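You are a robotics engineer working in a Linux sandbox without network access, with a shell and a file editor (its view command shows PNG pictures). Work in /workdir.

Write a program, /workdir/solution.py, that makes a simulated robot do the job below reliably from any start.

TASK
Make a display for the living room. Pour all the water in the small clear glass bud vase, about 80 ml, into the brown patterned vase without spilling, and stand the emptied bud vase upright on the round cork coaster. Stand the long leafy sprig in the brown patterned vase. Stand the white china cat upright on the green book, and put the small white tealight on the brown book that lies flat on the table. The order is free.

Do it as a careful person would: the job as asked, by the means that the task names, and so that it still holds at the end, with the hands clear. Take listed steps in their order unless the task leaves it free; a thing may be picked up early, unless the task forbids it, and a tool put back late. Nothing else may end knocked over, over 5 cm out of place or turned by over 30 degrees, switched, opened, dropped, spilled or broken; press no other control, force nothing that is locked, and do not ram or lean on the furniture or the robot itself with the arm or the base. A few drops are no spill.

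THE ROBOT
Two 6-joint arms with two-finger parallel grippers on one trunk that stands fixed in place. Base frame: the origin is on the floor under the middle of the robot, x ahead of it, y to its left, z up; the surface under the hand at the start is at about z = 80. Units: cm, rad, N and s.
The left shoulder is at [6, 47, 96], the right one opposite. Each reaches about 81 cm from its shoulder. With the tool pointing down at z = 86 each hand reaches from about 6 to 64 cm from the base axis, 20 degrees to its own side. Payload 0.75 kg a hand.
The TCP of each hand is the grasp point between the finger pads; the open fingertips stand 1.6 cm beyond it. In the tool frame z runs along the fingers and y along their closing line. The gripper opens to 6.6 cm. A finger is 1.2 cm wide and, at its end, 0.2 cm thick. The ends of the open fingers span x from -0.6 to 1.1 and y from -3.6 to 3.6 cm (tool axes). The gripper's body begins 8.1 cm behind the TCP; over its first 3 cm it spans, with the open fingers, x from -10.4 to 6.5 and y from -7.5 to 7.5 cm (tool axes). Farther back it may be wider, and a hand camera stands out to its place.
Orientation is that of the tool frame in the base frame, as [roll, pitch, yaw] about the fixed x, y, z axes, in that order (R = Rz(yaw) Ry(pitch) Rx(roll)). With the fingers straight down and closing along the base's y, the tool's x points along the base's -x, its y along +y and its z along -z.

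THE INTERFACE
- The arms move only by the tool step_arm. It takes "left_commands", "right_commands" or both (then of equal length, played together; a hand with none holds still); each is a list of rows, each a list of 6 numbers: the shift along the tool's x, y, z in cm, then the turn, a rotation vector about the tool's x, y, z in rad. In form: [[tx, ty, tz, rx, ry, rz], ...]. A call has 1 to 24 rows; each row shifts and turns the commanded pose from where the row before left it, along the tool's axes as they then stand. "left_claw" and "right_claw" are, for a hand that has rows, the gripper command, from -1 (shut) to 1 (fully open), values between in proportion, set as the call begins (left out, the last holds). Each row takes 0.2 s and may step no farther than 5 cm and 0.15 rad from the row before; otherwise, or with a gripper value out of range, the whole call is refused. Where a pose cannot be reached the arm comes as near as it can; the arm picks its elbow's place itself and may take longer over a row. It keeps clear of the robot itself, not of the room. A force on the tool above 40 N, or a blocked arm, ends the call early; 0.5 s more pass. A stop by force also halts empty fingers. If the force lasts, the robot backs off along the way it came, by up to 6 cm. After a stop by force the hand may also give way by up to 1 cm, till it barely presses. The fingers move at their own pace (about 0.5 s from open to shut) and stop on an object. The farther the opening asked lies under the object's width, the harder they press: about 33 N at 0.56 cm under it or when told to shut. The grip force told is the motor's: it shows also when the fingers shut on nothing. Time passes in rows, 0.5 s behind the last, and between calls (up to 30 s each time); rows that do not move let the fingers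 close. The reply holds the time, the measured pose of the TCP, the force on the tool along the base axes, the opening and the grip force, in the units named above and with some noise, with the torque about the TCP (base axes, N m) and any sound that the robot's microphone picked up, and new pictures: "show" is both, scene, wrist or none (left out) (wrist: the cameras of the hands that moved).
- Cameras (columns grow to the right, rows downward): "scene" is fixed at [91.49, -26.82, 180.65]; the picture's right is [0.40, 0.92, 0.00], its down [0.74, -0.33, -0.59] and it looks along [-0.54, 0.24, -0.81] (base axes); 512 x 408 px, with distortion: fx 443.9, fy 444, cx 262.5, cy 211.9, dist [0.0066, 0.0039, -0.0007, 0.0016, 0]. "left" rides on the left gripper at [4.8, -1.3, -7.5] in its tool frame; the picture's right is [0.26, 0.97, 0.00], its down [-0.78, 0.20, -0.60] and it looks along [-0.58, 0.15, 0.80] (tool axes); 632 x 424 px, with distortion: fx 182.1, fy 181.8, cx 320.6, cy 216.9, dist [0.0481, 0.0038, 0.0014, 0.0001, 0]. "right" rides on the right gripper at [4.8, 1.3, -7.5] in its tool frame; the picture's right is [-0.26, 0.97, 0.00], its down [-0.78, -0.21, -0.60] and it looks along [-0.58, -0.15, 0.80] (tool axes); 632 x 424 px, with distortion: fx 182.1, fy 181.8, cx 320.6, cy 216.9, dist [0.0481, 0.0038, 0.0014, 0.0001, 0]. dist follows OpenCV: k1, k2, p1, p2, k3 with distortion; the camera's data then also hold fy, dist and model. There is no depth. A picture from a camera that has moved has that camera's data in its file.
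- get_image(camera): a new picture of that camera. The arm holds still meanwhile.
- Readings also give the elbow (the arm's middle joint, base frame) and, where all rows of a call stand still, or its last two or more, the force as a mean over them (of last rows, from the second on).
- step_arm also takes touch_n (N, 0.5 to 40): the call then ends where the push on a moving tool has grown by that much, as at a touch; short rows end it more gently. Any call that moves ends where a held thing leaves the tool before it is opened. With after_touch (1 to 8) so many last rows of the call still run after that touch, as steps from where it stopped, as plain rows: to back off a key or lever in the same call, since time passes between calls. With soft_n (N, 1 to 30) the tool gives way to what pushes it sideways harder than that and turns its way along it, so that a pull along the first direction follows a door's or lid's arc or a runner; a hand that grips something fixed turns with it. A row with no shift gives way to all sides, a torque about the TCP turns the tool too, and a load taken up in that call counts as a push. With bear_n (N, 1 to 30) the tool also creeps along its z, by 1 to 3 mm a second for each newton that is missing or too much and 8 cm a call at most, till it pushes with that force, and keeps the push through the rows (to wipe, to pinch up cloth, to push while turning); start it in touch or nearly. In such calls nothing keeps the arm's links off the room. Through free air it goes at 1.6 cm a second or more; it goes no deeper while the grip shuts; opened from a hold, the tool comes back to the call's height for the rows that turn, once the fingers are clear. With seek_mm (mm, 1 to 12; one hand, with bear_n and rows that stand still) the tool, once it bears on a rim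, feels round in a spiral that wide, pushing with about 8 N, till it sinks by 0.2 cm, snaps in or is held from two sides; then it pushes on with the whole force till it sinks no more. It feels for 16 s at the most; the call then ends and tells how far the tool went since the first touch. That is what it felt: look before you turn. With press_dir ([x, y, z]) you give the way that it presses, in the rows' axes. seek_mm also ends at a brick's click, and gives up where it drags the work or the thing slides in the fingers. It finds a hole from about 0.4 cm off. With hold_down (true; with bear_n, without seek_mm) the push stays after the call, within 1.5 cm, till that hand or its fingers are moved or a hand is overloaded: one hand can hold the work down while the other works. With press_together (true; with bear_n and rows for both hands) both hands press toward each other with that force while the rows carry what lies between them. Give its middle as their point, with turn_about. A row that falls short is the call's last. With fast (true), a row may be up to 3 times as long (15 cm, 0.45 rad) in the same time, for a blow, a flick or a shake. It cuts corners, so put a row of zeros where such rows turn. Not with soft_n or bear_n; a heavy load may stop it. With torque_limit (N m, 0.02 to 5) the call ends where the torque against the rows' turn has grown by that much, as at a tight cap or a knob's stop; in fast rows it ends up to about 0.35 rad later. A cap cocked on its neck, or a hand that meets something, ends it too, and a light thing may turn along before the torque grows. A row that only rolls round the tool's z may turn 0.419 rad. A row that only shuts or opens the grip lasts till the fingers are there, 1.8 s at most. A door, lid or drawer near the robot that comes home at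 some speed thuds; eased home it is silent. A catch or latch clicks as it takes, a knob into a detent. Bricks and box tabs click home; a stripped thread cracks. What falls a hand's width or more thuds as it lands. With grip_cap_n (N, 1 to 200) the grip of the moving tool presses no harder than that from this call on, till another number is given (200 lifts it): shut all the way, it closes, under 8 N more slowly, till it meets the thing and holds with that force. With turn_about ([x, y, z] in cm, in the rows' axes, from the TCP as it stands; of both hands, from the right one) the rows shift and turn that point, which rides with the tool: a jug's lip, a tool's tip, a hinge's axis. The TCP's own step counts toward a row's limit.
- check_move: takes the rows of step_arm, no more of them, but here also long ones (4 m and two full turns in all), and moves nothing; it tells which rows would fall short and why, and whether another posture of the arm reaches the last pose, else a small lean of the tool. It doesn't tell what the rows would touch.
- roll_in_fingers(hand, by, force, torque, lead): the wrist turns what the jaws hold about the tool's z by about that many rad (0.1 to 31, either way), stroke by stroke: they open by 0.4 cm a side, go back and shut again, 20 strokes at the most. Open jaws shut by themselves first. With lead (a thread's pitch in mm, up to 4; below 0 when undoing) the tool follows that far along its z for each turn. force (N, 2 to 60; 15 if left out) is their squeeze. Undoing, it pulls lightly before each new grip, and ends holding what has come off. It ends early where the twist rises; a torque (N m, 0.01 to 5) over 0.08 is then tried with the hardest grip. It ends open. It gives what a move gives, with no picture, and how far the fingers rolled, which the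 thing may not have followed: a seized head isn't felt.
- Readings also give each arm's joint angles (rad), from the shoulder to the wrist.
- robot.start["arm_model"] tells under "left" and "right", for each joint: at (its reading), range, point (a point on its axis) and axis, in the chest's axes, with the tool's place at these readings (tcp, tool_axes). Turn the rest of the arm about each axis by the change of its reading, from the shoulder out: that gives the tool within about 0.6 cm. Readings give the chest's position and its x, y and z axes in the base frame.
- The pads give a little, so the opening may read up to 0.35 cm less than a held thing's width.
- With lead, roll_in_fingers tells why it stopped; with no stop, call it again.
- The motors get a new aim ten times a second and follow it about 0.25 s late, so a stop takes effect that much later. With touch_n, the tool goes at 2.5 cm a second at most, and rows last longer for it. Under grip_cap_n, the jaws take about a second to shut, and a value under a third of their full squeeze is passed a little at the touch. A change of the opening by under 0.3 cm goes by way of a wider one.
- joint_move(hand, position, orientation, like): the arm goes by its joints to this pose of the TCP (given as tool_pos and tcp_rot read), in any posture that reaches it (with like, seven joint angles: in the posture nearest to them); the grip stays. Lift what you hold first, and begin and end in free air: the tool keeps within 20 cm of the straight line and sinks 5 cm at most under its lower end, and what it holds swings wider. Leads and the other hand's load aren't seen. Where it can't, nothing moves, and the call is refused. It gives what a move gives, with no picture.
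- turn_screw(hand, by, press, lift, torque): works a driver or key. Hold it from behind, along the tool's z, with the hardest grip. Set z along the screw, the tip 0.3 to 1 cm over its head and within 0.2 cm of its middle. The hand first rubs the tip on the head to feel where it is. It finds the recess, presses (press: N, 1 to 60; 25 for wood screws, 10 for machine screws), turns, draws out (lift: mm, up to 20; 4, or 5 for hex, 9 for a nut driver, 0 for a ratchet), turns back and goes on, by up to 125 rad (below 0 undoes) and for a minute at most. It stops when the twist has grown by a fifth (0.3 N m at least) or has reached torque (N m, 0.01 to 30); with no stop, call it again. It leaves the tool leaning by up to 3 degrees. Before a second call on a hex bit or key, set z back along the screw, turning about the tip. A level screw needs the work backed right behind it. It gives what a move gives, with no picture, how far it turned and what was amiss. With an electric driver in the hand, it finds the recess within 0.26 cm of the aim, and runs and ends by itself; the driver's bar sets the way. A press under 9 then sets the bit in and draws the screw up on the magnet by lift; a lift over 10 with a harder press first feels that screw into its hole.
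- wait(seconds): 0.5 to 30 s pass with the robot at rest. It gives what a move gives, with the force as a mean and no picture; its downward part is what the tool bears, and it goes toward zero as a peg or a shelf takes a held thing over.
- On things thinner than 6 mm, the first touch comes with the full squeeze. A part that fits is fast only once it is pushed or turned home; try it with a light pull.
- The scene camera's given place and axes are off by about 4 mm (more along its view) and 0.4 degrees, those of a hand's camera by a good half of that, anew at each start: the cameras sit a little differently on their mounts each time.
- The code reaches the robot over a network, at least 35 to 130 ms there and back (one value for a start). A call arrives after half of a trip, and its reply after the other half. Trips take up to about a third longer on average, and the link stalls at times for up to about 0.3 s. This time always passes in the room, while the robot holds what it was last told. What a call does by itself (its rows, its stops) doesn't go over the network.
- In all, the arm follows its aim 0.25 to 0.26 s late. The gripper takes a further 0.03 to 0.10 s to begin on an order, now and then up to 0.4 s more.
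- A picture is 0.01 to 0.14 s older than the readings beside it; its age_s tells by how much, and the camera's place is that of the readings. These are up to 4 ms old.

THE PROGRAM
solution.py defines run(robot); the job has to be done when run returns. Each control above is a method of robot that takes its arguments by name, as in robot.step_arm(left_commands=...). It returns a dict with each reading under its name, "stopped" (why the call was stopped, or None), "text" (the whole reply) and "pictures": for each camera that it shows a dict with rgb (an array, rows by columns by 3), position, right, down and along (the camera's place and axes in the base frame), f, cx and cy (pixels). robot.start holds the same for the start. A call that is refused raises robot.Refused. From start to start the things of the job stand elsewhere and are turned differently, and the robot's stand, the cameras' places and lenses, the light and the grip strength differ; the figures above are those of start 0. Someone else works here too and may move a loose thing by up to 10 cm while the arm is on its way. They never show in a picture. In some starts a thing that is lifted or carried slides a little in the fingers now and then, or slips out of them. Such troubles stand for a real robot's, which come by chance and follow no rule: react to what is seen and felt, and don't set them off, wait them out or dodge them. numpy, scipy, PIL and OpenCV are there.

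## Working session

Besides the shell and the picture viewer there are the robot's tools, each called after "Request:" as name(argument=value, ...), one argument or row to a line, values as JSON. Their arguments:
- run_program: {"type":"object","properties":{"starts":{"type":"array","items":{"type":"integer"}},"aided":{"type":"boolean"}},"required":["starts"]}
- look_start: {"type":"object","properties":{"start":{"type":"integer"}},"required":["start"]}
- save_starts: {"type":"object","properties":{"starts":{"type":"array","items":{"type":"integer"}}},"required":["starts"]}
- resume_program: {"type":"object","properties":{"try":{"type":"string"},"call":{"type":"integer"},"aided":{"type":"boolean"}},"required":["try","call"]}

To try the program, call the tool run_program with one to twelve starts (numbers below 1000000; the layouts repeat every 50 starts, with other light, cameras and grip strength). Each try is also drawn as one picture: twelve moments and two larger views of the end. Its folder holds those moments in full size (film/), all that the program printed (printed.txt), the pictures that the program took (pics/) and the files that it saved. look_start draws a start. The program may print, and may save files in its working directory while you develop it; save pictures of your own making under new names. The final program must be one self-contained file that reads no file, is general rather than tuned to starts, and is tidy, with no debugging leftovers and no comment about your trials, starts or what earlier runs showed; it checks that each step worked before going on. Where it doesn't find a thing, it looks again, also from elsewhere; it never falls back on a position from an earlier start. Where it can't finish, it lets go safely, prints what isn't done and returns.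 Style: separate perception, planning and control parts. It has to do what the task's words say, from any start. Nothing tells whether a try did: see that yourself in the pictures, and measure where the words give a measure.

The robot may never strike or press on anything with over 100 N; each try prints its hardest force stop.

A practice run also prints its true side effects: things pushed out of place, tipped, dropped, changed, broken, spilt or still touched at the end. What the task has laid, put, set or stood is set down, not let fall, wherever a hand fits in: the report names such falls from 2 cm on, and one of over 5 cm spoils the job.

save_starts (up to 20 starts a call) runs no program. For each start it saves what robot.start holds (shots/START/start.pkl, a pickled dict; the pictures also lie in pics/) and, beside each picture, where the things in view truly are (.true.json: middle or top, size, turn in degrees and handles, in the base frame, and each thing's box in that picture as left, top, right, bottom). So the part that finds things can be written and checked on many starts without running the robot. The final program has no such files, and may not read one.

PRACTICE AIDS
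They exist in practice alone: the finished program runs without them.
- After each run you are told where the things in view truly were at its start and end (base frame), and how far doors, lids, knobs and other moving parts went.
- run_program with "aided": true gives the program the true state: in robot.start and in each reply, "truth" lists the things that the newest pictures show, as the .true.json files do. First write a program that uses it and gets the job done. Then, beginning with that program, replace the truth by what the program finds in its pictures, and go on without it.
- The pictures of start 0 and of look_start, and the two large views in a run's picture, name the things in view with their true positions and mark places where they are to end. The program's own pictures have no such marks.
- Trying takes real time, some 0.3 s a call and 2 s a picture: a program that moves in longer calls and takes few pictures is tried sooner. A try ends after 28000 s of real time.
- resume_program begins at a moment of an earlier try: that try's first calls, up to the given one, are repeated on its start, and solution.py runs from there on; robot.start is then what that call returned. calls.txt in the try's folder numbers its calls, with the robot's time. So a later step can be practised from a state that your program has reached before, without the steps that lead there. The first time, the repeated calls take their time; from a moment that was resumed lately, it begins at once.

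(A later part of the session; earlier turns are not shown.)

```bash
cd /workdir && cat src/a_geometry.py src/a_things.py src/b_camera.py
```

```text
from dataclasses import dataclass, replace

import cv2
import numpy as np
from scipy.spatial.transform import Rotation

# =====================================================================================
# Geometry and kinematics (cm and rad, in the base frame unless said otherwise)
# =====================================================================================

SIDES = ("right", "left")
OTHER = {"right": "left", "left": "right"}
INWARD = {"right": 1.0, "left": -1.0}
UP = np.array([0.0, 0.0, 1.0])
TABLE = 80.0
UPPER_ARM = np.array([5.955, 0.0, 30.0])
FOREARM = 30.0
HAND = 20.0
JOINT_LOW = np.array([-3.0, -1.75, 0.44, -2.95, -1.75, -2.95])
JOINT_HIGH = np.array([3.0, 1.18, 3.0, 2.95, 2.12, 2.95])
FULL_OPENING = 6.6
# In tool axes: the middle of the finger pads, and about where a hand's camera sits.
PAD = np.array([0.37, 0.0, 0.4])
HAND_CAMERA = np.array([4.8, 0.0, -7.5])
# With the elbow straighter than this, friction in a shoulder and an elbow that turn against
# each other reads as a force near the robot's limit.
STRETCHED = 1.1
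# With the wrist straighter than this, a pose of the tool hardly tells the forearm's twist.
STRAIGHT_WRIST = 0.22


class Trouble(Exception):
    """A step of the job cannot be carried out."""


def unit(v):
    v = np.asarray(v, float)
    return v / np.maximum(np.linalg.norm(v, axis=-1, keepdims=True), 1e-12)


def norm(v):
    return np.linalg.norm(v, axis=-1)


def degrees(*arguments):
    return np.radians(np.arange(*arguments))


def at_height(xy, z):
    return np.array([xy[0], xy[1], z], float)


def heading(angle):
    return np.stack([np.cos(angle), np.sin(angle), np.zeros_like(angle)], -1)


def bearing(v):
    return np.arctan2(v[..., 1], v[..., 0])


def combinations(*values):
    """Every combination of some lists of numbers, as one flat array for each list."""
    return [grid.ravel() for grid in np.meshgrid(*values, indexing="ij")]


def turn(axis, angle):
    """Rotation matrices about a coordinate axis (0, 1 or 2) for any array of angles."""
    angle = np.asarray(angle, float)
    m = np.zeros(angle.shape + (3, 3))
    i, j = (axis + 1) % 3, (axis + 2) % 3
    m[..., axis, axis] = 1
    m[..., i, i] = m[..., j, j] = np.cos(angle)
    m[..., j, i] = np.sin(angle)
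    m[..., i, j] = -m[..., j, i]
    return m


def from_rotvec(v):
    return Rotation.from_rotvec(v).as_matrix()


def to_rotvec(m):
    return Rotation.from_matrix(m).as_rotvec()


def swing(a, b):
    """The least rotation that takes the direction `a` to `b`."""
    axis = np.cross(a, b)
    return from_rotvec(unit(axis) * np.arctan2(norm(axis), np.dot(a, b)))


def tool_axes(yaw, pitch, roll=0.0):
    """The tool heading along `yaw`, dipped by `pitch` below the level, rolled about its fingers."""
    return turn(2, yaw) @ turn(1, np.pi / 2 + np.asarray(pitch)) @ turn(2, roll)


class Chain:
    """The kinematics of one arm in terms of its joint readings.

    `errors` holds the six offsets of the readings, then the shift and the tilt of the shoulder.
    """

    def __init__(self, side, errors=np.zeros(11)):
        self.side = side
        self.offsets = errors[:6]
        self.shoulder = np.array([6.0, -47.0 * INWARD[side], 96.0]) + errors[6:9]
        self.tilt = from_rotvec([errors[9], errors[10], 0.0])

    def outward(self, point):
        """The heading from the shoulder to a point."""
        return bearing(np.asarray(point)[..., :2] - self.shoulder[:2])

    def frames(self, q):
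        """Elbow and wrist points, and the axes of the forearm, the wrist link and the tool."""
        q = q + self.offsets
        waist = self.tilt @ turn(2, q[..., 0])
        elbow = self.shoulder + waist @ turn(1, q[..., 1]) @ UPPER_ARM
        forearm = waist @ turn(1, q[..., 1] + q[..., 2]) @ turn(2, q[..., 3])
        link = forearm @ turn(1, q[..., 4])
        return elbow, elbow + FOREARM * forearm[..., 2], forearm, link, link @ turn(2, q[..., 5])

    def forward(self, q):
        """Position and axes of the TCP for joint readings (any leading shape)."""
        _, wrist, _, _, axes = self.frames(q)
        return wrist + HAND * axes[..., 2], axes

    def inverse(self, position, axes, bend):
        """Elbow-up joint readings for TCP poses (any leading shape), the wrist bent to the side `bend` (1 or -1).

        They are NaN where a pose is out of reach or needs a nearly straight wrist.
        """
        w = (position - HAND * axes[..., 2] - self.shoulder) @ self.tilt
        span, upper = np.maximum(norm(w), 1.0), norm(UPPER_ARM)
        waist = bearing(w)
        lean = np.arctan2(norm(w[..., :2]), w[..., 2])
        lift = lean - np.arccos(np.clip((upper**2 + span**2 - FOREARM**2) / (2 * upper * span), -1, 1))
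        fore = lean + np.arccos(np.clip((FOREARM**2 + span**2 - upper**2) / (2 * FOREARM * span), -1, 1))
        lift = lift - np.arctan2(UPPER_ARM[0], UPPER_ARM[2])
        m = np.swapaxes(self.tilt @ turn(2, waist) @ turn(1, fore), -1, -2) @ axes
        wrist = bend * np.arccos(np.clip(m[..., 2, 2], -1, 1))
        twist = np.arctan2(bend * m[..., 1, 2], bend * m[..., 0, 2])
        rest = np.swapaxes(turn(2, twist) @ turn(1, wrist), -1, -2) @ m
        q = np.stack([waist, lift, fore - lift, twist, wrist, bearing(rest[..., 0])], -1) - self.offsets
        valid = (np.all((q >= JOINT_LOW) & (q <= JOINT_HIGH), -1) & (bend * q[..., 4] >= STRAIGHT_WRIST)
                 & (span < upper + FOREARM - 0.3))
        return np.where(valid[..., None], q, np.nan)


def bend_of(q):
    return 1.0 if q[4] >= 0 else -1.0


NOMINAL = {side: Chain(side) for side in SIDES}


def from_reading(side, angles):
    """The six joint angles, signed alike for both arms, from the robot's list of seven."""
    s = INWARD[side]
    return np.delete(np.array(angles, float), 2) * [s, 1, 1, s, 1, s]


def to_reading(side, q):
    s = INWARD[side]
    return np.insert(q * [s, 1, 1, s, 1, s], 2, 0.0).tolist()


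# =====================================================================================
# The things of the job: their shapes, each in its own axes with the origin under its middle
# =====================================================================================

def beads(*limbs):
    """Balls (x, y, z, radius) strung along limbs, each given by its two end balls and a count."""
    return np.concatenate([np.linspace(first, last, count) for first, last, count in limbs])


def mirrored(balls):
    return np.concatenate([balls, balls * [-1, 1, 1, 1]])


# Round things: (height, radius) from the foot upward.
BUD = np.array([[0, 3.0], [0.5, 3.35], [2.5, 3.4], [4, 3.15], [5, 2.75], [6, 2.2], [7, 1.55], [8, 1.0],
                [9, 0.82], [13, 0.78], [14, 0.95], [15, 1.15]])
VASE = np.array([[0, 3.0], [2, 3.8], [4, 4.3], [6, 4.6], [8, 4.8], [10, 4.9], [12, 4.8], [14, 4.45],
                 [16, 3.9], [18, 3.2], [19, 2.6]])
TEALIGHT = np.array([[0, 1.9], [1.7, 1.9]])
COASTER = np.array([[0, 5.0], [0.6, 5.0]])
ROUND = {"bud vase": BUD, "vase": VASE, "tealight": TEALIGHT, "coaster": COASTER}
GLASS_WALL = 0.24
VASE_MOUTH = 2.25
VASE_DEPTH = 18.1
BOOK = np.array([21.0, 15.0, 2.4])
BOOKS = ("green book", "brown book")

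CAT_HEAD = np.array([0.7, -0.25, 8.45])
CAT = np.concatenate([
    mirrored(beads(([0.45, 0.6, 5.3, 1.9], [1.1, 0.6, 3.9, 1.9], 2),
                   ([1.5, -0.55, 4.85, 0.9], [3.45, -1.2, 0.7, 0.7], 7),
                   ([1.9, 2.0, 2.9, 0.7], [2.8, 1.95, 0.55, 0.55], 4))),
    mirrored(beads(([0.2, 0, 0, 1.85], [0.2, 0, 0, 1.85], 1),
                   ([1.5, 0.25, 0.65, 0.8], [2.15, 0.3, 1.6, 0.3], 3))) + np.r_[CAT_HEAD, 0],
    beads(([0.05, -1.55, -0.35, 0.65], [0.1, -2.05, -0.65, 0.33], 2)) + np.r_[CAT_HEAD, 0]])

# The sprig's origin is the cut end of its stem; z runs toward its tip and x across its leaves.
STEM_RADIUS = 0.25
STEM_HEIGHT = 0.35
BARE_STEM = 19.5
SPRIG_LENGTH = 36.0
LEAVES = np.array([[0.3, 0, 19.5], [1.4, 0, 19.7], [2.7, 0, 20.8], [3.5, 0, 23.6], [2.7, 0, 26.5], [2.3, 0, 29.5],
                   [1.5, 0, 35.6], [-0.2, 0, 33.6], [-1.8, 0, 34.2], [-2.3, 0, 30.5], [-2.7, 0, 27.3],
                   [-3.3, 0, 24.6], [-2.2, 0, 21.8], [-0.3, 0, 21.0]])


@dataclass(frozen=True)
class Pose:
    """Where a thing or a tool is: its origin, and its axes as the columns of a matrix."""

    position: np.ndarray
    axes: np.ndarray

    def __mul__(self, other):
        """`other`, which is given in these axes. Either may hold many poses."""
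        return Pose(self.position + (self.axes @ other.position[..., None])[..., 0], self.axes @ other.axes)

    def __getitem__(self, index):
        return Pose(self.position[index], self.axes[index])

    def __iter__(self):
        return iter((self.position, self.axes))

    def inverse(self):
        back = np.swapaxes(self.axes, -1, -2)
        return Pose(-(back @ self.position[..., None])[..., 0], back)

    def place(self, points):
        return self.position[..., None, :] + np.atleast_2d(points) @ np.swapaxes(self.axes, -1, -2)

    def shifted(self, shift):
        return Pose(self.position + shift, self.axes)

    def backed(self, distance):
        return Pose(self.position - distance * self.axes[..., 2], self.axes)


def standing(position, yaw=0.0):
    position, yaw = np.broadcast_arrays(np.asarray(position, float), np.asarray(yaw, float)[..., None])
    return Pose(position, turn(2, yaw[..., 0]))


def apart(name, a, b):
    """How far any part of a thing lies from itself in two poses, leaving aside a round thing's turn."""
    points = [0 * UP, ROUND[name][-1, 0] * UP] if name in ROUND else surface(name)
    return norm(a.place(points) - b.place(points)).max()


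def rings(profile, count=10):
    """Points round a profile of (height, radius)."""
    around = heading(np.linspace(0, 2 * np.pi, count, endpoint=False))
    return (profile[:, None, 1:] * around + profile[:, None, :1] * UP).reshape(-1, 3)


def box_points(box, spacing=np.inf):
    """Points on the surface of a box; its corners if no spacing is given."""
    ticks = [np.linspace(low, high, 2 + int((high - low) / spacing)) for low, high in box]
    points = np.stack(combinations(*ticks), -1)
    return points[np.any((points == points.min(0)) | (points == points.max(0)), 1)]


def surface(name):
    """Points on the outside of a thing, in its own axes."""
    if name in ROUND:
        return rings(ROUND[name])
    if name in BOOKS:
        return box_points(BOOK[:, None] * [[-0.5, 0.5], [-0.5, 0.5], [0, 1]])
    if name == "cat":
        balls = CAT[::2]
        return (balls[:, None, :3] + balls[:, None, 3:] * np.r_[np.eye(3), -np.eye(3)]).reshape(-1, 3)
    return np.concatenate([np.linspace(0, SPRIG_LENGTH, 16)[:, None] * UP, LEAVES])


# =====================================================================================
# Perception: pictures and calibration
# =====================================================================================

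# Cross-sections of one finger in tool axes: z, the least and greatest x, and the thickness.
FINGER = np.array([[1.6, -0.1, 0.9, 0.2], [0.0, -0.6, 1.3, 0.8], [-4.0, -1.9, 2.25, 2.1],
                   [-4.8, -2.2, 2.95, 2.6], [-6.0, -2.5, 2.95, 2.8], [-7.0, -2.5, 2.3, 2.8]])
FAR = 1000.0


class View:
    """A picture with its camera: `source` is "scene" or the side of the hand that carries it."""

    def __init__(self, source, picture, readings):
        self.source = source
        self.rgb = picture["rgb"]
        self.size = np.array(self.rgb.shape[1::-1])
        self.matrix = np.array([[picture["f"], 0, picture["cx"]],
                                [0, picture.get("fy", picture["f"]), picture["cy"]], [0, 0, 1.0]])
        self.dist = np.array(picture.get("dist", np.zeros(5)), float)
        u, _, vt = np.linalg.svd(np.array([picture["right"], picture["down"], picture["along"]], float).T)
        self.position, self.axes = np.array(picture["position"], float), u @ vt
        self.told = self.position, self.axes
        self.joints = {s: from_reading(s, readings[s + "_joint angles"]) for s in SIDES}
        self.openings = {s: readings[s + "_opening"] for s in SIDES}
        if source != "scene":
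            self.tool = NOMINAL[source].forward(self.joints[source])
        self.horizon = self.free = self.pyramids = None

    def depth(self, points):
        return (np.asarray(points, float) - self.position) @ self.axes[:, 2]

    def project(self, points):
        local = (np.asarray(points, float) - self.position) @ self.axes
        z = np.maximum(local[..., 2], 1e-3)
        x, y = np.clip(local[..., 0] / z, -4, 4), np.clip(local[..., 1] / z, -4, 4)
        k1, k2, p1, p2, k3 = self.dist
        r2 = x * x + y * y
        gain = 1 + r2 * (k1 + r2 * (k2 + r2 * k3))
        u = x * gain + 2 * p1 * x * y + p2 * (r2 + 2 * x * x)
        v = y * gain + p1 * (r2 + 2 * y * y) + 2 * p2 * x * y
        pixels = np.stack([u, v], -1) * np.diag(self.matrix)[:2] + self.matrix[:2, 2]
        return np.where(local[..., 2:] > 1e-3, pixels, -1e4)

    def rays(self, pixels):
        pixels = np.asarray(pixels, float)
        flat = cv2.undistortPointsIter(pixels.reshape(-1, 1, 2), self.matrix, self.dist, None, None,
                                       (cv2.TERM_CRITERIA_COUNT, 20, 0)).reshape(-1, 2)
        return unit(np.c_[flat, np.ones(len(flat))] @ self.axes.T).reshape(pixels.shape[:-1] + (3,))

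    def on_level(self, pixels, z):
        rays = self.rays(pixels)
        return self.position + rays * (z - self.position[2]) / np.minimum(rays[..., 2:], -1e-6)

    def pixel_size(self, points):
        """How many cm a pixel spans at these points, across the line of sight."""
        distance = norm(np.asarray(points, float) - self.position)
        return np.sqrt(distance * np.maximum(self.depth(points), 1e-3)) / self.matrix[0, 0]

    def hide(self, horizon, corners, margin=3):
        """Enter a convex body into `horizon`, which holds for each pixel how far one can see."""
        corners = corners[self.depth(corners) > 0.05]
        if len(corners) >= 3:
            hull = cv2.convexHull(np.rint(self.project(corners)).astype(np.int32))
            mask = cv2.fillConvexPoly(np.zeros(horizon.shape, np.uint8), hull, 1)
            cv2.polylines(mask, [hull], True, 1, 2 * margin)
            np.minimum(horizon, np.float32(norm(corners - self.position).min()), out=horizon, where=mask > 0)

    def mask_robot(self, chains):
        """Mark the pixels that the robot's own arms and fingers cover."""
        self.horizon = np.full(self.rgb.shape[:2], FAR, np.float32)
        for side, chain in chains.items():
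            position, axes = chain.forward(self.joints[side])
            for piece in finger_pieces(self.openings[side]):
                self.hide(self.horizon, position + piece @ axes.T)
            if side == self.source:
                self.horizon[self.horizon < 20] = 0
            else:
                for pose, box in arm_boxes(chain, self.joints[side]):
                    self.hide(self.horizon, pose.place(box_points(box)))
        self.free = (self.horizon == FAR).astype(np.uint8)


def sample(image, pixels, smooth=True):
    """The image's values at any array of pixel positions; zero outside of it."""
    flat = np.asarray(pixels, np.float32).reshape(-1, 2)
    padded = np.concatenate([flat, np.zeros((-len(flat) % 512, 2), np.float32)]).reshape(-1, 512, 2)
    values = cv2.remap(image, padded, None, cv2.INTER_LINEAR if smooth else cv2.INTER_NEAREST)
    return values.reshape((-1,) + image.shape[2:])[:len(flat)].reshape(np.shape(pixels)[:-1] + image.shape[2:])


def blur(image, sigma):
    return cv2.GaussianBlur(image, (0, 0), sigma)


def masked_blur(image, mask, sigma):
    weight = blur(mask, sigma) + 1e-4
    if image.ndim == 3:
        return blur(image * mask[..., None], sigma) / weight[..., None]
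    return blur(image * mask, sigma) / weight


def level_grid(x_range, y_range, step, z):
    x, y = np.meshgrid(np.arange(*x_range, step), np.arange(*y_range, step), indexing="ij")
    return np.stack([x, y, np.full_like(x, z)], -1)


class Calibration:
    """The errors of the joint readings and of the camera mounts, found by bundle adjustment.

    Parameters: shift and turn of the scene camera; then for each arm the errors of its chain
    and the shift and turn of its camera in tool axes.
    """

    ARM_SPREAD = np.r_[0.02, 0.007, 0.007, [0.05] * 3, [0.15] * 3, [0.005] * 2, [0.2] * 3, [0.003] * 3]
    SPREAD = np.r_[[0.6] * 3, [0.008] * 3, ARM_SPREAD, ARM_SPREAD]
    OWN = {"scene": slice(0, 6), "right": slice(6, 23), "left": slice(23, 40)}

    def __init__(self):
        self.values = np.zeros(len(self.SPREAD))

    @property
    def chains(self):
        return {side: Chain(side, self.values[self.OWN[side]]) for side in SIDES}

    def camera_pose(self, view, values):
        position, axes = view.told
        own = values[self.OWN[view.source]]
        if view.source == "scene":
            return position + own[:3], from_rotvec(own[3:]) @ axes
        tcp, tool = Chain(view.source, own).forward(view.joints[view.source])
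        read_tcp, read_tool = view.tool
        return (tcp + tool @ (read_tool.T @ (position - read_tcp) + own[11:14]),
                tool @ from_rotvec(own[14:]) @ read_tool.T @ axes)

    def correct(self, view):
        view.position, view.axes = self.camera_pose(view, self.values)
        view.mask_robot(self.chains)
        return view

    def fit(self, views):
        """Refine the parameters on pictures of the table; tell whether they now agree."""
        for step, search, tolerance in ((0.4, 16, 3.0), (0.2, 6, 1.0)):
            for view in views:
                self.correct(view)
            points, bare, sightings = track_texture(views, step, search)
            if len(points) < 30:
                return False
            agreeing = self.adjust(views, points, bare, *sightings, tolerance)
        for view in views:
            self.correct(view)
        sources = np.array([view.source for view in views])[sightings[0]]
        return all(agreeing[sources == s].sum() >= 60 and agreeing[sources == s].mean() > 0.55 for s in SIDES)

    def pose_jacobian(self, views):
        poses = [self.camera_pose(view, self.values) for view in views]
        jacobian = np.zeros((len(views), 6, len(self.values)))
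        for n, (view, (position, axes)) in enumerate(zip(views, poses)):
            for k in range(len(self.values))[self.OWN[view.source]]:
                moved, turned = self.camera_pose(view, self.values + 1e-5 * np.eye(len(self.values))[k])
                jacobian[n, :, k] = np.r_[moved - position, to_rotvec(turned @ axes.T)] / 1e-5
        return np.array([p for p, _ in poses]), np.array([a for _, a in poses]), jacobian

    def adjust(self, views, points, bare, view_of, point_of, rays, whiten, tolerance, rounds=14):
        """Robust Gauss-Newton over the parameters and the tracked points; `bare` ones lie on the table."""
        count = len(self.values)
        for k in range(rounds):
            positions, axes, pose_jacobian = self.pose_jacobian(views)
            ray = np.einsum("nab,nb->na", axes[view_of], rays)
            slope = ray[:, :2] / ray[:, 2:]
            reach = ray * ((points[point_of, 2] - positions[view_of, 2]) / ray[:, 2])[:, None]
            error = np.einsum("nab,nb->na", whiten, (positions[view_of] + reach - points[point_of])[:, :2])
            motion = np.concatenate([np.tile(np.eye(3), (len(ray), 1, 1)), np.cross(reach[:, None], np.eye(3))], 2)
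            by_value = whiten @ (motion[:, :2] - slope[..., None] * motion[:, 2:]) @ pose_jacobian[view_of]
            by_point = whiten @ np.concatenate([np.tile(-np.eye(2), (len(ray), 1, 1)), slope[..., None]], 2)
            scale = tolerance * max(1.5, 10 * 0.7**k)
            weight = (1 + (error**2).sum(1) / scale**2) ** (-1.0 if k < rounds // 2 else -2.0)

            weighted = by_point.transpose(0, 2, 1) * weight[:, None, None]
            point_hessian = np.tile(0.05 * np.eye(3), (len(points), 1, 1))
            point_gradient, coupling = np.zeros((len(points), 3)), np.zeros((len(points), 3, count))
            np.add.at(point_hessian, point_of, weighted @ by_point)
            np.add.at(point_gradient, point_of, np.einsum("nab,nb->na", weighted, error))
            np.add.at(coupling, point_of, weighted @ by_value)
            height = points[:, 2] - TABLE
            band = tolerance * max(0.1, 0.6 * 0.75**k)
            pull = 0.02 + bare * 0.5 / band**2 / (1 + (height / np.where(height > 0, band, 3 * band))**2)**2
            point_hessian[:, 2, 2] += pull
            point_gradient[:, 2] += pull * height

            solved = np.linalg.solve(point_hessian, np.concatenate([coupling, point_gradient[..., None]], 2))
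            flat = (by_value * weight[:, None, None]).reshape(-1, count).T
            reduced = coupling.reshape(-1, count).T @ solved.reshape(-1, count + 1)
            hessian = flat @ by_value.reshape(-1, count) - reduced[:, :-1] + np.diag(self.SPREAD**-2.0)
            gradient = flat @ error.ravel() - reduced[:, -1] + self.values / self.SPREAD**2
            change = -np.linalg.solve(hessian, gradient)
            self.values = self.values + change
            points = points - solved[..., -1] - solved[..., :-1] @ change
        return weight > 0.3


def table_texture(view, grid):
    """A picture laid onto the table: its fine detail, the cm that a pixel spans (inf: not seen), and where it is bare."""
    pixels = view.project(grid)
    slant = norm(grid - view.position) / abs(view.position[2] - TABLE)
    footprint = view.pixel_size(grid) * slant
    seen = (sample(view.free, pixels, False) * (footprint < 0.7) * (slant < 3)).astype(np.float32)
    image = sample(np.log(view.rgb.astype(np.float32) + 12), pixels)
    detail = masked_blur(image, seen, 1.0) - masked_blur(image, seen, 4.0)
    grey = detail.mean(-1, keepdims=True)
    hue = blur(image - image.mean(-1, keepdims=True), 1.0)
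    usual = np.median(hue[seen > 0], 0) if seen.any() else 0
    bare = (norm(hue - usual) < 0.13) & (np.abs(grey[..., 0]) < 0.12)
    return (grey + 1.5 * (detail - grey)) * seen[..., None], np.where(seen > 0, footprint, np.inf), bare


def track_texture(views, step, search, half=9):
    """Match patches of the table between views.

    Gives the patches' places and, for each sighting, the view, the patch, the ray in camera
    axes and a matrix that weighs an error by how sharply the patch shows it.
    """
    grid = level_grid((22, 95), (-66, 60), step, TABLE)
    textures, footprints, bareness = zip(*(table_texture(view, grid) for view in views))
    kernel = np.ones((2 * half + 5,) * 2, np.uint8)
    footprints = np.array([np.where(cv2.erode(np.isfinite(f).astype(np.uint8), kernel, borderValue=0), f, np.inf)
                           for f in footprints])
    sharpest = footprints.argmin(0)
    tensor = np.zeros(grid.shape[:2] + (3,), np.float32)
    for k, texture in enumerate(textures):
        gx, gy = np.gradient(texture, axis=(0, 1))
        products = np.stack([(gx * gx).sum(-1), (gx * gy).sum(-1), (gy * gy).sum(-1)], -1)
        tensor[sharpest == k] = cv2.blur(products, (2 * half + 1,) * 2)[sharpest == k]
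    a, b, c = np.moveaxis(tensor, -1, 0)
    cornerness = ((a + c) / 2 - np.hypot((a - c) / 2, b)) * (np.isfinite(footprints).sum(0) >= 3)
    padded = [cv2.copyMakeBorder(t, *[search] * 4, cv2.BORDER_CONSTANT) for t in textures]

    points, bare, sightings, cell = [], [], [], int(2.8 / step)
    for top, left in np.ndindex(grid.shape[0] // cell, grid.shape[1] // cell):
        block = cornerness[top * cell:(top + 1) * cell, left * cell:(left + 1) * cell]
        if block.max() <= 0:
            continue
        i, j = np.add(np.unravel_index(block.argmax(), block.shape), (top * cell, left * cell))
        patch = textures[sharpest[i, j]][i - half:i + half + 1, j - half:j + half + 1]
        found = [(sharpest[i, j], np.zeros(2), 0.98)]
        for k in np.flatnonzero(np.isfinite(footprints[:, i, j])):
            if k != sharpest[i, j]:
                window = padded[k][i - half:i + half + 2 * search + 1, j - half:j + half + 2 * search + 1]
                shift, likeness = best_match(window, patch)
                if likeness > 0.65:
                    found.append((k, shift * step, likeness))
        if len(found) < 3:
            continue
        strength, directions = np.linalg.eigh(np.array([[a[i, j], b[i, j]], [b[i, j], c[i, j]]]) / (a + c)[i, j])
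        whiten = (directions * np.sqrt(np.abs(np.where(strength < 0.12, 0.1 * strength, strength)))).T
        for k, shift, likeness in found:
            noise = 0.03 + 0.1 * footprints[k, i, j] + 0.15 * (1 - likeness)
            ray = (grid[i, j] + np.r_[shift, 0] - views[k].position) @ views[k].axes
            sightings.append((k, len(points), ray, whiten / noise))
        points.append(grid[i, j])
        bare.append(bareness[sharpest[i, j]][i - half:i + half + 1, j - half:j + half + 1].mean() > 0.98)
    return np.array(points), np.array(bare), [np.array(column) for column in zip(*sightings)]


def best_match(window, patch):
    """Where a patch fits best, from the window's middle and to a fraction of a pixel, and how well."""
    score = cv2.matchTemplate(window, patch, cv2.TM_CCOEFF_NORMED)
    _, peak, _, (j, i) = cv2.minMaxLoc(score)
    if not (0 < i < score.shape[0] - 1 and 0 < j < score.shape[1] - 1):
        return np.zeros(2), 0.0
    s = score[i - 1:i + 2, j - 1:j + 2]
    cross = (s[2, 2] + s[0, 0] - s[2, 0] - s[0, 2]) / 4
    curvature = [[2 * peak - s[2, 1] - s[0, 1] + 1e-3, -cross], [-cross, 2 * peak - s[1, 2] - s[1, 0] + 1e-3]]
    fraction = np.linalg.lstsq(curvature, [(s[2, 1] - s[0, 1]) / 2, (s[1, 2] - s[1, 0]) / 2], rcond=None)[0]
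    return np.array([i, j]) - np.array(score.shape) // 2 + np.clip(fraction, -1, 1), peak
```

```bash
cd /workdir && cat src/c_finding.py
```

```text
# =====================================================================================
# Perception: finding a thing by matching its outline and colour in several pictures
# =====================================================================================

# Colours against that of the table's wood, as logs: brightness, red over green, green over blue.
COLOUR_WEIGHTS = np.array([0.25, 1.0, 1.0], np.float32)
TINTS = {name: COLOUR_WEIGHTS * np.array(tint, np.float32) for name, tint in {
    "white": (0.4, -0.24, -0.27), "china": (0.08, -0.2, -0.19), "paler": (0.2, -0.01, -0.1),
    "cork": (0.3, -0.01, 0.06), "shade": (-1.1, 0.06, 0.18), "leaf": (-0.45, -0.43, 0.18),
    "stem": (-0.5, -0.1, 0.05), "green book": (-0.15, -0.4, 0.0), "brown book": (-0.3, 0.13, 0.02)}.items()}
LEVELS = 5


def colours(rgb):
    red, green, blue = np.moveaxis(np.log(blur(rgb.astype(np.float32), 0.7) + 8), -1, 0)
    return np.stack([(red + green + blue) / 3, red - green, green - blue], -1) * COLOUR_WEIGHTS


def wood_colour(views):
    """The colour that most of the table has in these pictures."""
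    grid = level_grid((33, 62), (-26, 20), 1.0, TABLE)
    found = [sample(colours(view.rgb), view.project(grid))[sample(view.free, view.project(grid), False) > 0]
             for view in views]
    return np.median(np.concatenate(found), 0)


class Pyramid:
    """An image at several degrees of blur, laid side by side so that one look-up serves them all."""

    def __init__(self, image):
        levels = [image]
        for _ in range(LEVELS - 1):
            levels.append(cv2.pyrDown(levels[-1]))
        self.starts = np.r_[0, np.cumsum([level.shape[1] + 2 for level in levels[:-1]])]
        self.sheet = np.concatenate([cv2.copyMakeBorder(level, 0, len(image) - len(level), 0, 2, cv2.BORDER_REPLICATE)
                                     for level in levels], 1)

    def sample(self, pixels, spread):
        level = np.clip(np.log2(spread / 0.9), 0, LEVELS - 1).astype(int)
        scaled = pixels / 2.0**level[..., None]
        scaled[..., 0] += self.starts[level]
        return sample(self.sheet, scaled)


def prepare(view, wood):
    """Give a view its pyramids: of the colours, and of the direction of lines as a doubled angle."""
    image = colours(view.rgb) - wood
    gy, gx = np.gradient(image * np.float32([4, 0.7, 0.7]), axis=(0, 1))
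    strength = (gx * gx + gy * gy).sum(-1, keepdims=True) + 0.02**2
    lines = np.stack([(gx * gx - gy * gy).sum(-1), 2 * (gx * gy).sum(-1)], -1) / strength
    view.pyramids = Pyramid(image), Pyramid(blur(lines, 0.7))
    return view


@dataclass
class Marks:
    """Where a thing should show in a picture, in its own axes.

    With a tint and tangents they are edges that have the tint on their left; with only a tint,
    spots of that colour; with only tangents, lines of any colour.
    """

    tint: str
    points: np.ndarray
    tangents: np.ndarray = None
    weights: np.ndarray = 1.0


def circle(tint, height, radius, count, weight=1.0):
    outward = heading(np.linspace(0, 2 * np.pi, count, endpoint=False))
    return Marks(tint, radius * outward + height * UP, np.cross(UP, outward), weight / count)


def disc(tint, height, radius, weight=1.0):
    return Marks(tint, rings(np.array([[height, radius / 2], [height, radius]]), 5), None, weight / 10)


def polyline(tint, corners, spacing, weight=1.0):
    steps = np.diff(corners, axis=0)
    gone = np.r_[0, np.cumsum(norm(steps))]
    at = np.arange(spacing / 2, gone[-1], spacing)
    piece = np.searchsorted(gone, at) - 1
    tangents = unit(steps)[piece]
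    return Marks(tint, corners[piece] + (at - gone[piece])[:, None] * tangents, tangents, weight / len(at))


def profile_outline(profile, eyes, spacing, weight=1.0):
    """The two flanks of a round thing as seen from each eye."""
    heights = np.arange(profile[0, 0] + spacing / 2, profile[-1, 0], spacing)
    radii = np.interp(heights, *profile.T)
    slopes = np.gradient(radii, heights)
    cosines = (radii - slopes * (heights - eyes[:, 2:])) / np.maximum(norm(eyes[:, :2]), 1e-3)[:, None]
    angles = np.arccos(np.clip(cosines, -1, 1))
    outward = heading(bearing(eyes)[:, None] + np.concatenate([angles, -angles], 1))
    heights, radii, slopes, cosines = (np.tile(v, 2) for v in (heights, radii, slopes, cosines))
    points = radii[:, None] * outward + heights[:, None] * UP
    tangents = unit(np.cross(outward - slopes[:, None] * UP, points - eyes[:, None]))
    return Marks(None, points, tangents, weight / len(heights) * np.sqrt(np.clip(1 - cosines**2, 0, 1)))


def balls_outline(tint, balls, eye, weight=1.0):
    """The outline of a cluster of balls as seen from one eye."""
    centres, radii = balls[:, None, :3], balls[:, None, 3:]
    rays = unit(centres - eye)
    across = unit(np.cross(rays, [0.3, 0.1, 0.95]))
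    angles = np.linspace(0, 2 * np.pi, 14, endpoint=False)[:, None]
    outward = np.cos(angles) * across + np.sin(angles) * np.cross(rays, across)
    points = (centres + radii * outward).reshape(-1, 3)
    gaps = norm(np.cross(unit(points - eye)[:, None], balls[:, :3] - eye)) - balls[:, 3]
    own = np.repeat(np.arange(len(balls)), len(angles))
    gaps[np.arange(len(points)), own] = 0
    keep = gaps.min(1) > -0.02
    lengths = balls[own, 3] * keep
    return Marks(tint, points[keep], np.cross(outward, rays).reshape(-1, 3)[keep], weight * lengths[keep] / lengths.sum())


def stem_outline(tint, eye, width, weight=1.0):
    """Both sides of the bare stem, and the lack of them beyond its end."""
    along = np.r_[np.arange(-2.75, 3, 0.5), np.arange(3.5, BARE_STEM, 1.0)]
    across = unit(np.cross(UP, eye))
    weights = np.where(along < 0, -0.5, 1.0) * weight / (2 * len(along))
    return Marks(tint, np.concatenate([along[:, None] * UP + side * width * across for side in (1, -1)]),
                 np.repeat([UP, -UP], len(along), 0), np.tile(weights, 2))


def anchor(name, pose):
    """The spot, on what a thing rests on, over which its gist lies."""
    return pose.place(LEAVES.mean(0))[0] - STEM_HEIGHT * UP if name == "sprig" else pose.position


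def gist(name, eyes, blur_size):
    """Marks that show a thing from afar and do not depend on how it is turned."""
    if name == "bud vase":
        return [profile_outline(BUD, eyes, 1.5), circle(None, *BUD[-1], 8, 0.6), circle(None, *BUD[1], 10, 0.4)]
    if name == "vase":
        return [circle("shade", VASE[-1, 0], VASE_MOUTH, 10, 0.5), disc("shade", VASE[-1, 0], 1.2, 0.5)]
    if name == "cat":
        return [Marks("china", np.linspace(3.5, 9, 6)[:, None] * UP, None, 1 / 6)]
    if name == "sprig":
        return [disc("leaf", 0.5, 2.2)]
    if name in BOOKS:
        return [disc(name, BOOK[2], 6.5)]
    tint, (height, radius) = "white" if name == "tealight" else "cork", ROUND[name][-1]
    return [circle(tint, height, radius, 10, 0.6), disc(tint, height, 0.6 * radius, 0.4)]


def outline(name, eyes, blur_size):
    """All the marks of a thing; `eyes` are the camera's places in its axes, one for each pose tried."""
    eye = eyes.mean(0)
    if name == "bud vase":
        wall = BUD - [0, GLASS_WALL / 2]
        return [profile_outline(wall, eyes, 0.5), circle(None, *BUD[-1], 16, 0.4), circle(None, *wall[1], 24, 0.2)]
    if name == "vase":
        return [circle("shade", VASE[-1, 0], VASE_MOUTH, 24, 0.7), disc("shade", VASE[-1, 0], 1.2, 0.2),
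                profile_outline(VASE, eyes, 0.8, 0.6)]
    if name == "cat":
        edges = balls_outline("paler", CAT, eye, 0.45)
        return [edges, replace(edges, tint=None), Marks("china", CAT[::3, :3], None, 0.1 / len(CAT[::3]))]
    if name == "sprig":
        return [stem_outline("stem", eye, np.hypot(STEM_RADIUS, 0.8 * blur_size), 0.45),
                stem_outline(None, eye, STEM_RADIUS, 0.25),
                polyline("leaf", LEAVES if eye[1] < 0 else LEAVES[::-1], 0.7, 0.4),
                Marks("leaf", 0.5 * (LEAVES + LEAVES.mean(0)), None, 0.1 / len(LEAVES))]
    if name in BOOKS:
        corners = BOOK * [[0.5, 0.5, 1], [-0.5, 0.5, 1], [-0.5, -0.5, 1], [0.5, -0.5, 1], [0.5, 0.5, 1]]
        return [polyline(name, corners, 1.5, 0.45), polyline(None, corners, 1.5, 0.45), disc(name, BOOK[2], 6.5, 0.1)]
    if name == "tealight":
        return [circle("white", *TEALIGHT[-1], 24, 0.75), disc("white", *TEALIGHT[-1] * [1, 0.6], 0.25)]
    return [circle("cork", *COASTER[-1], 24, 0.45), circle(None, *COASTER[-1], 24, 0.45),
            disc("cork", *COASTER[-1] * [1, 0.6], 0.1)]


def evidence(view, horizon, marks, poses, tolerance):
    """For each pose: how much one picture speaks for the marks, and how much of them it shows."""
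    points = poses.place(marks.points)
    pixels, size = view.project(points), view.pixel_size(points)
    spread = np.maximum(tolerance / size, 1.2)
    distance = norm(points - view.position)
    weights = marks.weights / (1 + (size / 0.25)**2)
    tones, lines = view.pyramids
    if marks.tangents is None:
        tint = TINTS[marks.tint]
        value = 1.2 * np.exp(-1.7 * ((tones.sample(pixels, spread) - tint)**2).sum(-1) / (tint @ tint)) - 0.2
        probes = [pixels]
    else:
        along = unit(view.project(poses.place(marks.points + 0.05 * marks.tangents)) - pixels)
        left = along[..., ::-1] * [1, -1]
        probes = [pixels + spread[..., None] * left, pixels - spread[..., None] * left]
        if marks.tint is None:
            doubled = np.stack([left[..., 0]**2 - left[..., 1]**2, 2 * left[..., 0] * left[..., 1]], -1)
            value = (lines.sample(pixels, spread) * doubled).sum(-1)
        else:
            tint, step = TINTS[marks.tint], tones.sample(probes[0], spread) - tones.sample(probes[1], spread)
            value = step @ unit(tint) / np.sqrt((step**2).sum(-1) + 0.4 * (tint @ tint))
    for probe in probes:
        weights = weights * (sample(horizon, probe, False) > distance)
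    return (weights * value).sum(-1), np.maximum(weights, 0).sum(-1)


@dataclass
class Sighting:
    """A thing's likeliest pose; `score` is near 1 for a perfect match, `shown` counts whole good views of it."""

    pose: Pose
    score: float
    shown: float


class Matcher:
    """Rates poses of one thing against some pictures, in which other things may hide it."""

    def __init__(self, name, views, others):
        self.name, self.views = name, views
        self.horizons = [view.horizon.copy() for view in views]
        for view, horizon in zip(views, self.horizons):
            for other, pose in others.items():
                if other != name and (other in ("vase", "cat", "sprig") or (other, name) == ("bud vase", "coaster")):
                    view.hide(horizon, pose.place(LEAVES if other == "sprig" else surface(other)), 1)

    def rate(self, poses, tolerance, marks_of=outline):
        """Score and `shown` for many poses, which may be off by about `tolerance`."""
        total, shown = np.zeros((2, len(poses.position)))
        for view, horizon in zip(self.views, self.horizons):
            eyes = poses.inverse().place(view.position)[:, 0]
            blur_size = max(tolerance, 1.2 * view.pixel_size(poses.position.mean(0)))
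            for marks in marks_of(self.name, eyes, blur_size):
                found = evidence(view, horizon, marks, poses, tolerance)
                total, shown = total + found[0], shown + found[1]
        return total / (shown + 0.15), shown

    def climb(self, vary, start, pull, tolerances=(0.5, 0.25, 0.12, 0.06)):
        """Climb to the best pose. `vary` makes poses from rows of numbers, each about a shift in cm.

        `pull` holds the numbers near their start where the pictures say little about them.
        """
        moves = np.stack(combinations(*[[0, -1, 1]] * len(start)), -1)
        moves, values = moves[np.abs(moves).sum(1) <= 2], np.array(start, float)
        for tolerance in tolerances:
            for _ in range(6):
                tried = values + 0.7 * tolerance * moves
                scores, shown = self.rate(vary(tried), max(tolerance, 0.1))
                best = np.argmax(scores - (pull * (tried - start)**2).sum(1))
                values = tried[best]
                if best == 0:
                    break
        return Sighting(vary(values[None])[0], scores[best], shown[best])

    def resting(self, pose, pull=0.0):
        """Refine the pose of a thing that rests on something level."""
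        points = pose.place(surface(self.name))
        pivot = points.mean(0)
        lever = norm((points - pivot)[:, :2]).mean()

        def vary(rows):
            spin = turn(2, rows[:, 2:].sum(1) / lever)
            return Pose(pivot + np.c_[rows[:, :2], 0 * rows[:, 0]] + spin @ (pose.position - pivot), spin @ pose.axes)

        return self.climb(vary, np.zeros(2 if self.name in ROUND else 3), pull)

    def held(self, pose, pivot):
        """Refine the pose of a thing that may have slid along its own axis and tipped about `pivot`."""
        lever, tips = (15.0, np.arange(-4, 4.1)) if self.name == "sprig" else (8.0, np.arange(-2, 2.1))

        def vary(rows):
            tip = from_rotvec(rows[:, 3:] @ pose.axes[:, :2].T / lever)
            return Pose(pivot + (tip @ (pose.position - pivot + rows[:, :3] @ pose.axes.T)[..., None])[..., 0],
                        tip @ pose.axes)

        pull = np.array([0.08, 0.08, 0.015, 0.015, 0.015])
        seeds = np.stack(combinations([0], [0], np.arange(-4.5, 1.6, 0.75), tips, tips), -1)
        seed = seeds[(self.rate(vary(seeds), 0.5)[0] - 0.1 * (pull * seeds**2).sum(1)).argmax()]
        kept = self.climb(vary, 0 * seed, pull)
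        slid = self.climb(vary, seed, pull) if seed.any() else kept
        return slid if slid.score > kept.score + 0.03 else kept

    def guesses(self, spot):
        """Poses that put the thing's gist near a spot, in groups that are turned alike."""
        if self.name in ROUND:
            reach, step, yaws = 0.6, 0.6, [0.0]
        elif self.name in BOOKS:
            reach, step, yaws = 3.0, 1.0, degrees(0, 180, 7.5)
        else:
            reach, step, yaws = (1.6, 0.8, degrees(0, 360, 20)) if self.name == "cat" else (2.4, 0.8, degrees(0, 360, 5))
        spots = spot + level_grid((-reach, reach + 0.1), (-reach, reach + 0.1), step, 0).reshape(-1, 3)
        groups = [standing(spots, yaw) for yaw in yaws]
        if self.name == "sprig":
            return [group * Pose(np.array([0, LEAVES[:, 2].mean(), STEM_HEIGHT]), turn(0, np.pi / 2)) for group in groups]
        return groups

    def search(self, spots, like=None, count=3):
        """The best match at the likeliest few of some spots, or at any of them if turned `like` a known pose."""
        scores = self.rate(standing(spots), 0.6, gist)[0]
        sightings = []
        if like is not None:
            shifted = Pose(spots + (like.position - anchor(self.name, like)), np.tile(like.axes, (len(spots), 1, 1)))
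            sightings.append(self.resting(shifted[self.rate(shifted, 0.6)[0].argmax()]))
        while len(sightings) < count and scores.max() > (0.5 * sightings[0].score if sightings else -1):
            spot = spots[scores.argmax()]
            fits, group = max(((self.rate(group, 0.6)[0], group) for group in self.guesses(spot)),
                              key=lambda rated: rated[0].max())
            pose = group[fits.argmax()]
            sides_up = [pose, pose * standing(np.zeros(3), np.pi)] if self.name == "sprig" else [pose]
            sightings.append(max((self.resting(start) for start in sides_up), key=lambda sighting: sighting.score))
            scores[norm(spots - spot) < (8 if self.name in BOOKS + ("sprig",) else 3)] = -1
        return max(sightings, key=lambda sighting: sighting.score)
```

```bash
cd /workdir && cat src/c_world.py
```

```text
# =====================================================================================
# Perception: what is known of the things
# =====================================================================================

# The score from which a match counts as the thing, in the order in which they are looked for.
FOUND = {"vase": 0.38, "green book": 0.42, "brown book": 0.36, "cat": 0.28, "tealight": 0.5, "coaster": 0.36,
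         "sprig": 0.34, "bud vase": 0.3}
# The share of that score which is enough where the thing is expected.
FAINT = 0.6
WATER_LINE = 0.39
LEAVES_SEEN = 0.15
NEARBY = 13.0
WORK_AREA = (24.0, 72.0), (-56.0, 52.0)
GOALS = {"cat": "green book", "tealight": "brown book", "bud vase": "coaster"}


@dataclass
class Load:
    """A thing in the fingers: its pose in tool axes, and the pose from which it was picked up."""

    name: str
    pose: Pose
    origin: Pose


class World:
    """Where the things rest, how the held ones sit in the fingers, and which ones have gone missing."""

    def __init__(self, calibration):
        self.calibration = calibration
        self.things, self.loads, self.missing = {}, {}, set(FOUND)
        self.woods, self.bare, self.planted = {}, None, False

    def learn(self, views):
        """Take in the first pictures of the table: its colour, its bare places and the things on it."""
        self.woods = {source: wood_colour([view for view in views if view.source == source])
                      for source in ("scene",) + SIDES}
        self.bare = self.bare_spots(views)
        for name in FOUND:
            self.search(name, views)

    def holder(self, name):
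        return next((side for side, load in self.loads.items() if load.name == name), None)

    def tool(self, side, joints):
        return Pose(*self.calibration.chains[side].forward(joints[side]))

    def pose_of(self, name, joints):
        side = self.holder(name)
        return self.things[name] if side is None else self.tool(side, joints) * self.loads[side].pose

    def matcher(self, name, views):
        for view in views:
            if view.pyramids is None:
                prepare(view, self.woods[view.source])
        held = {load.name: self.pose_of(load.name, views[-1].joints) for load in self.loads.values()}
        return Matcher(name, views, {**self.things, **held})

    def top_of(self, name):
        """The middle of the upper side of a book, the coaster or the vase."""
        return self.things[name].position + (BOOK[2] if name in BOOKS else ROUND[name][-1, 0]) * UP

    def over(self, support, points, margin=0.0):
        """Which of the points lie over a book or the coaster, by a margin."""
        local = self.things[support].inverse().place(points)[:, :2]
        if support in BOOKS:
            return np.all(np.abs(local) < BOOK[:2] / 2 - margin, 1)
        return norm(local) < ROUND[support][-1, 1] - margin

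    def spots(self, name, reach):
        """Places where a thing could rest within reach of where it was, or anywhere if that isn't known."""
        spots = level_grid(*WORK_AREA, 1.5 if name in BOOKS else 0.8, TABLE).reshape(-1, 3)
        if name in self.things and np.isfinite(reach):
            distances = norm((spots - anchor(name, self.things[name]))[:, :2])
            spots = spots[distances < distances.min() + reach]
        for other, pose in self.things.items():
            if other == name or other in self.missing:
                continue
            if other in GOALS.values() and name not in GOALS.values():
                spots[self.over(other, spots), 2] = self.top_of(other)[2]
            elif other in ("vase", "cat", "tealight") and name not in GOALS.values():
                spots = spots[norm((spots - pose.position)[:, :2]) > (6.0 if other == "vase" else 3.0)]
        return spots

    def search(self, name, views, reach=np.inf):
        """Look for a missing thing; tell whether it was found."""
        like = self.things[name] if np.isfinite(reach) else None
        sighting = self.matcher(name, views).search(self.spots(name, reach), like)
        if sighting.score >= FOUND[name]:
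            self.things[name] = sighting.pose
            self.missing.discard(name)
        return name not in self.missing

    def follow(self, name, views, measure):
        """Check that a resting thing is still there, else find it nearby. With `measure`, refine its pose."""
        matcher, plain, faint = self.matcher(name, views), FOUND[name], FAINT * FOUND[name]
        here = matcher.resting(self.things[name], pull=0.08)
        if here.score < (plain + 0.08 if measure else faint) and here.shown > 0.3:
            there = matcher.search(self.spots(name, NEARBY), self.things[name])
            if there.score > max(plain, here.score + 0.12) and there.shown > 0.3:
                here, measure = there, True
            elif here.score < faint:
                self.missing.add(name)
        if here.score >= plain:
            self.missing.discard(name)
        if measure and here.score >= faint and here.shown > 0.3:
            self.things[name] = here.pose

    def follow_load(self, side, views):
        """Measure how a held thing sits in the fingers."""
        load, tool = self.loads[side], self.tool(side, views[-1].joints)
        sighting = self.matcher(load.name, views).held(tool * load.pose, tool.place(PAD)[0])
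        if sighting.score >= FAINT * FOUND[load.name]:
            load.pose = tool.inverse() * sighting.pose
            self.missing.discard(load.name)
        else:
            self.missing.add(load.name)

    def observe(self, views, focus):
        """Check everything against new pictures, measure the things in `focus`, and tell how far any has moved."""
        before = {**self.things, **{load.name: load.pose for load in self.loads.values()}}
        for side, load in self.loads.items():
            if load.name in focus:
                self.follow_load(side, views)
        for name in self.things:
            self.follow(name, views, name in focus)
        after = {**self.things, **{load.name: load.pose for load in self.loads.values()}}
        return max(apart(name, before[name], after[name]) for name in before)

    def drop(self, side, joints):
        """Note that a load has left the fingers: it is missing, somewhere under the hand."""
        load, pose = self.loads[side], self.pose_of(self.loads[side].name, joints)
        middle = surface(load.name).mean(0)
        del self.loads[side]
        if self.holder(load.name) is None:
            self.things[load.name] = load.origin.shifted((pose.place(middle) - load.origin.place(middle))[0] * [1, 1, 0])
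            self.missing.add(load.name)
            if load.name == "sprig":
                self.planted = norm((pose.position - self.things["vase"].position)[:2]) < 5

    def at_goal(self, name):
        """Whether a thing was last seen upright, well within the thing that it belongs on."""
        if name not in self.things or GOALS[name] not in self.things or name in self.missing:
            return False
        foot = self.things[name].position
        return bool(self.over(GOALS[name], foot, 3.0)[0]) and abs(foot[2] - self.top_of(GOALS[name])[2]) < 0.3

    def water_line(self, views):
        """How plainly the pictures show a water level in the held bud vase."""
        pose = self.pose_of("bud vase", views[-1].joints)
        levels = standing(pose.place(np.arange(2.0, 4.5, 0.15)[:, None] * UP))
        ring = circle(None, 0.0, BUD[:, 1].max() - 2 * GLASS_WALL, 32)
        return self.matcher("bud vase", views).rate(levels, 0.15, lambda *_: [ring])[0].max()

    def leaves_over_vase(self, views):
        """How plainly the pictures show the sprig's leaves standing out of the vase."""
        middle = self.top_of("vase") + (LEAVES[:, 2].mean() - VASE_DEPTH) * UP
        spots = level_grid(*(middle[:2, None] + [-5.6, 5.7]), 0.8, middle[2]).reshape(-1, 3)
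        column = Marks("leaf", np.linspace(-3, 3, 7)[:, None] * UP, None, 1 / 7)
        return self.matcher("sprig", views).rate(standing(spots), 0.4, lambda *_: [column])[0].max()

    def bare_spots(self, views):
        """Places on the table where the pictures show nothing but wood, away from its edges."""
        grid = level_grid(*WORK_AREA, 1.0, TABLE)
        wood = np.zeros(grid.shape[:2], np.uint8)
        for view in views:
            pixels = view.project(grid)
            tone = sample(colours(view.rgb) - self.woods[view.source], pixels)
            wood += (norm(tone) < 0.09) & (sample(view.free, pixels, False) > 0)
        roomy = cv2.erode((wood > 0).astype(np.uint8), np.ones((9, 9), np.uint8), borderValue=0)
        return grid[::2, ::2][roomy[::2, ::2] > 0]
```

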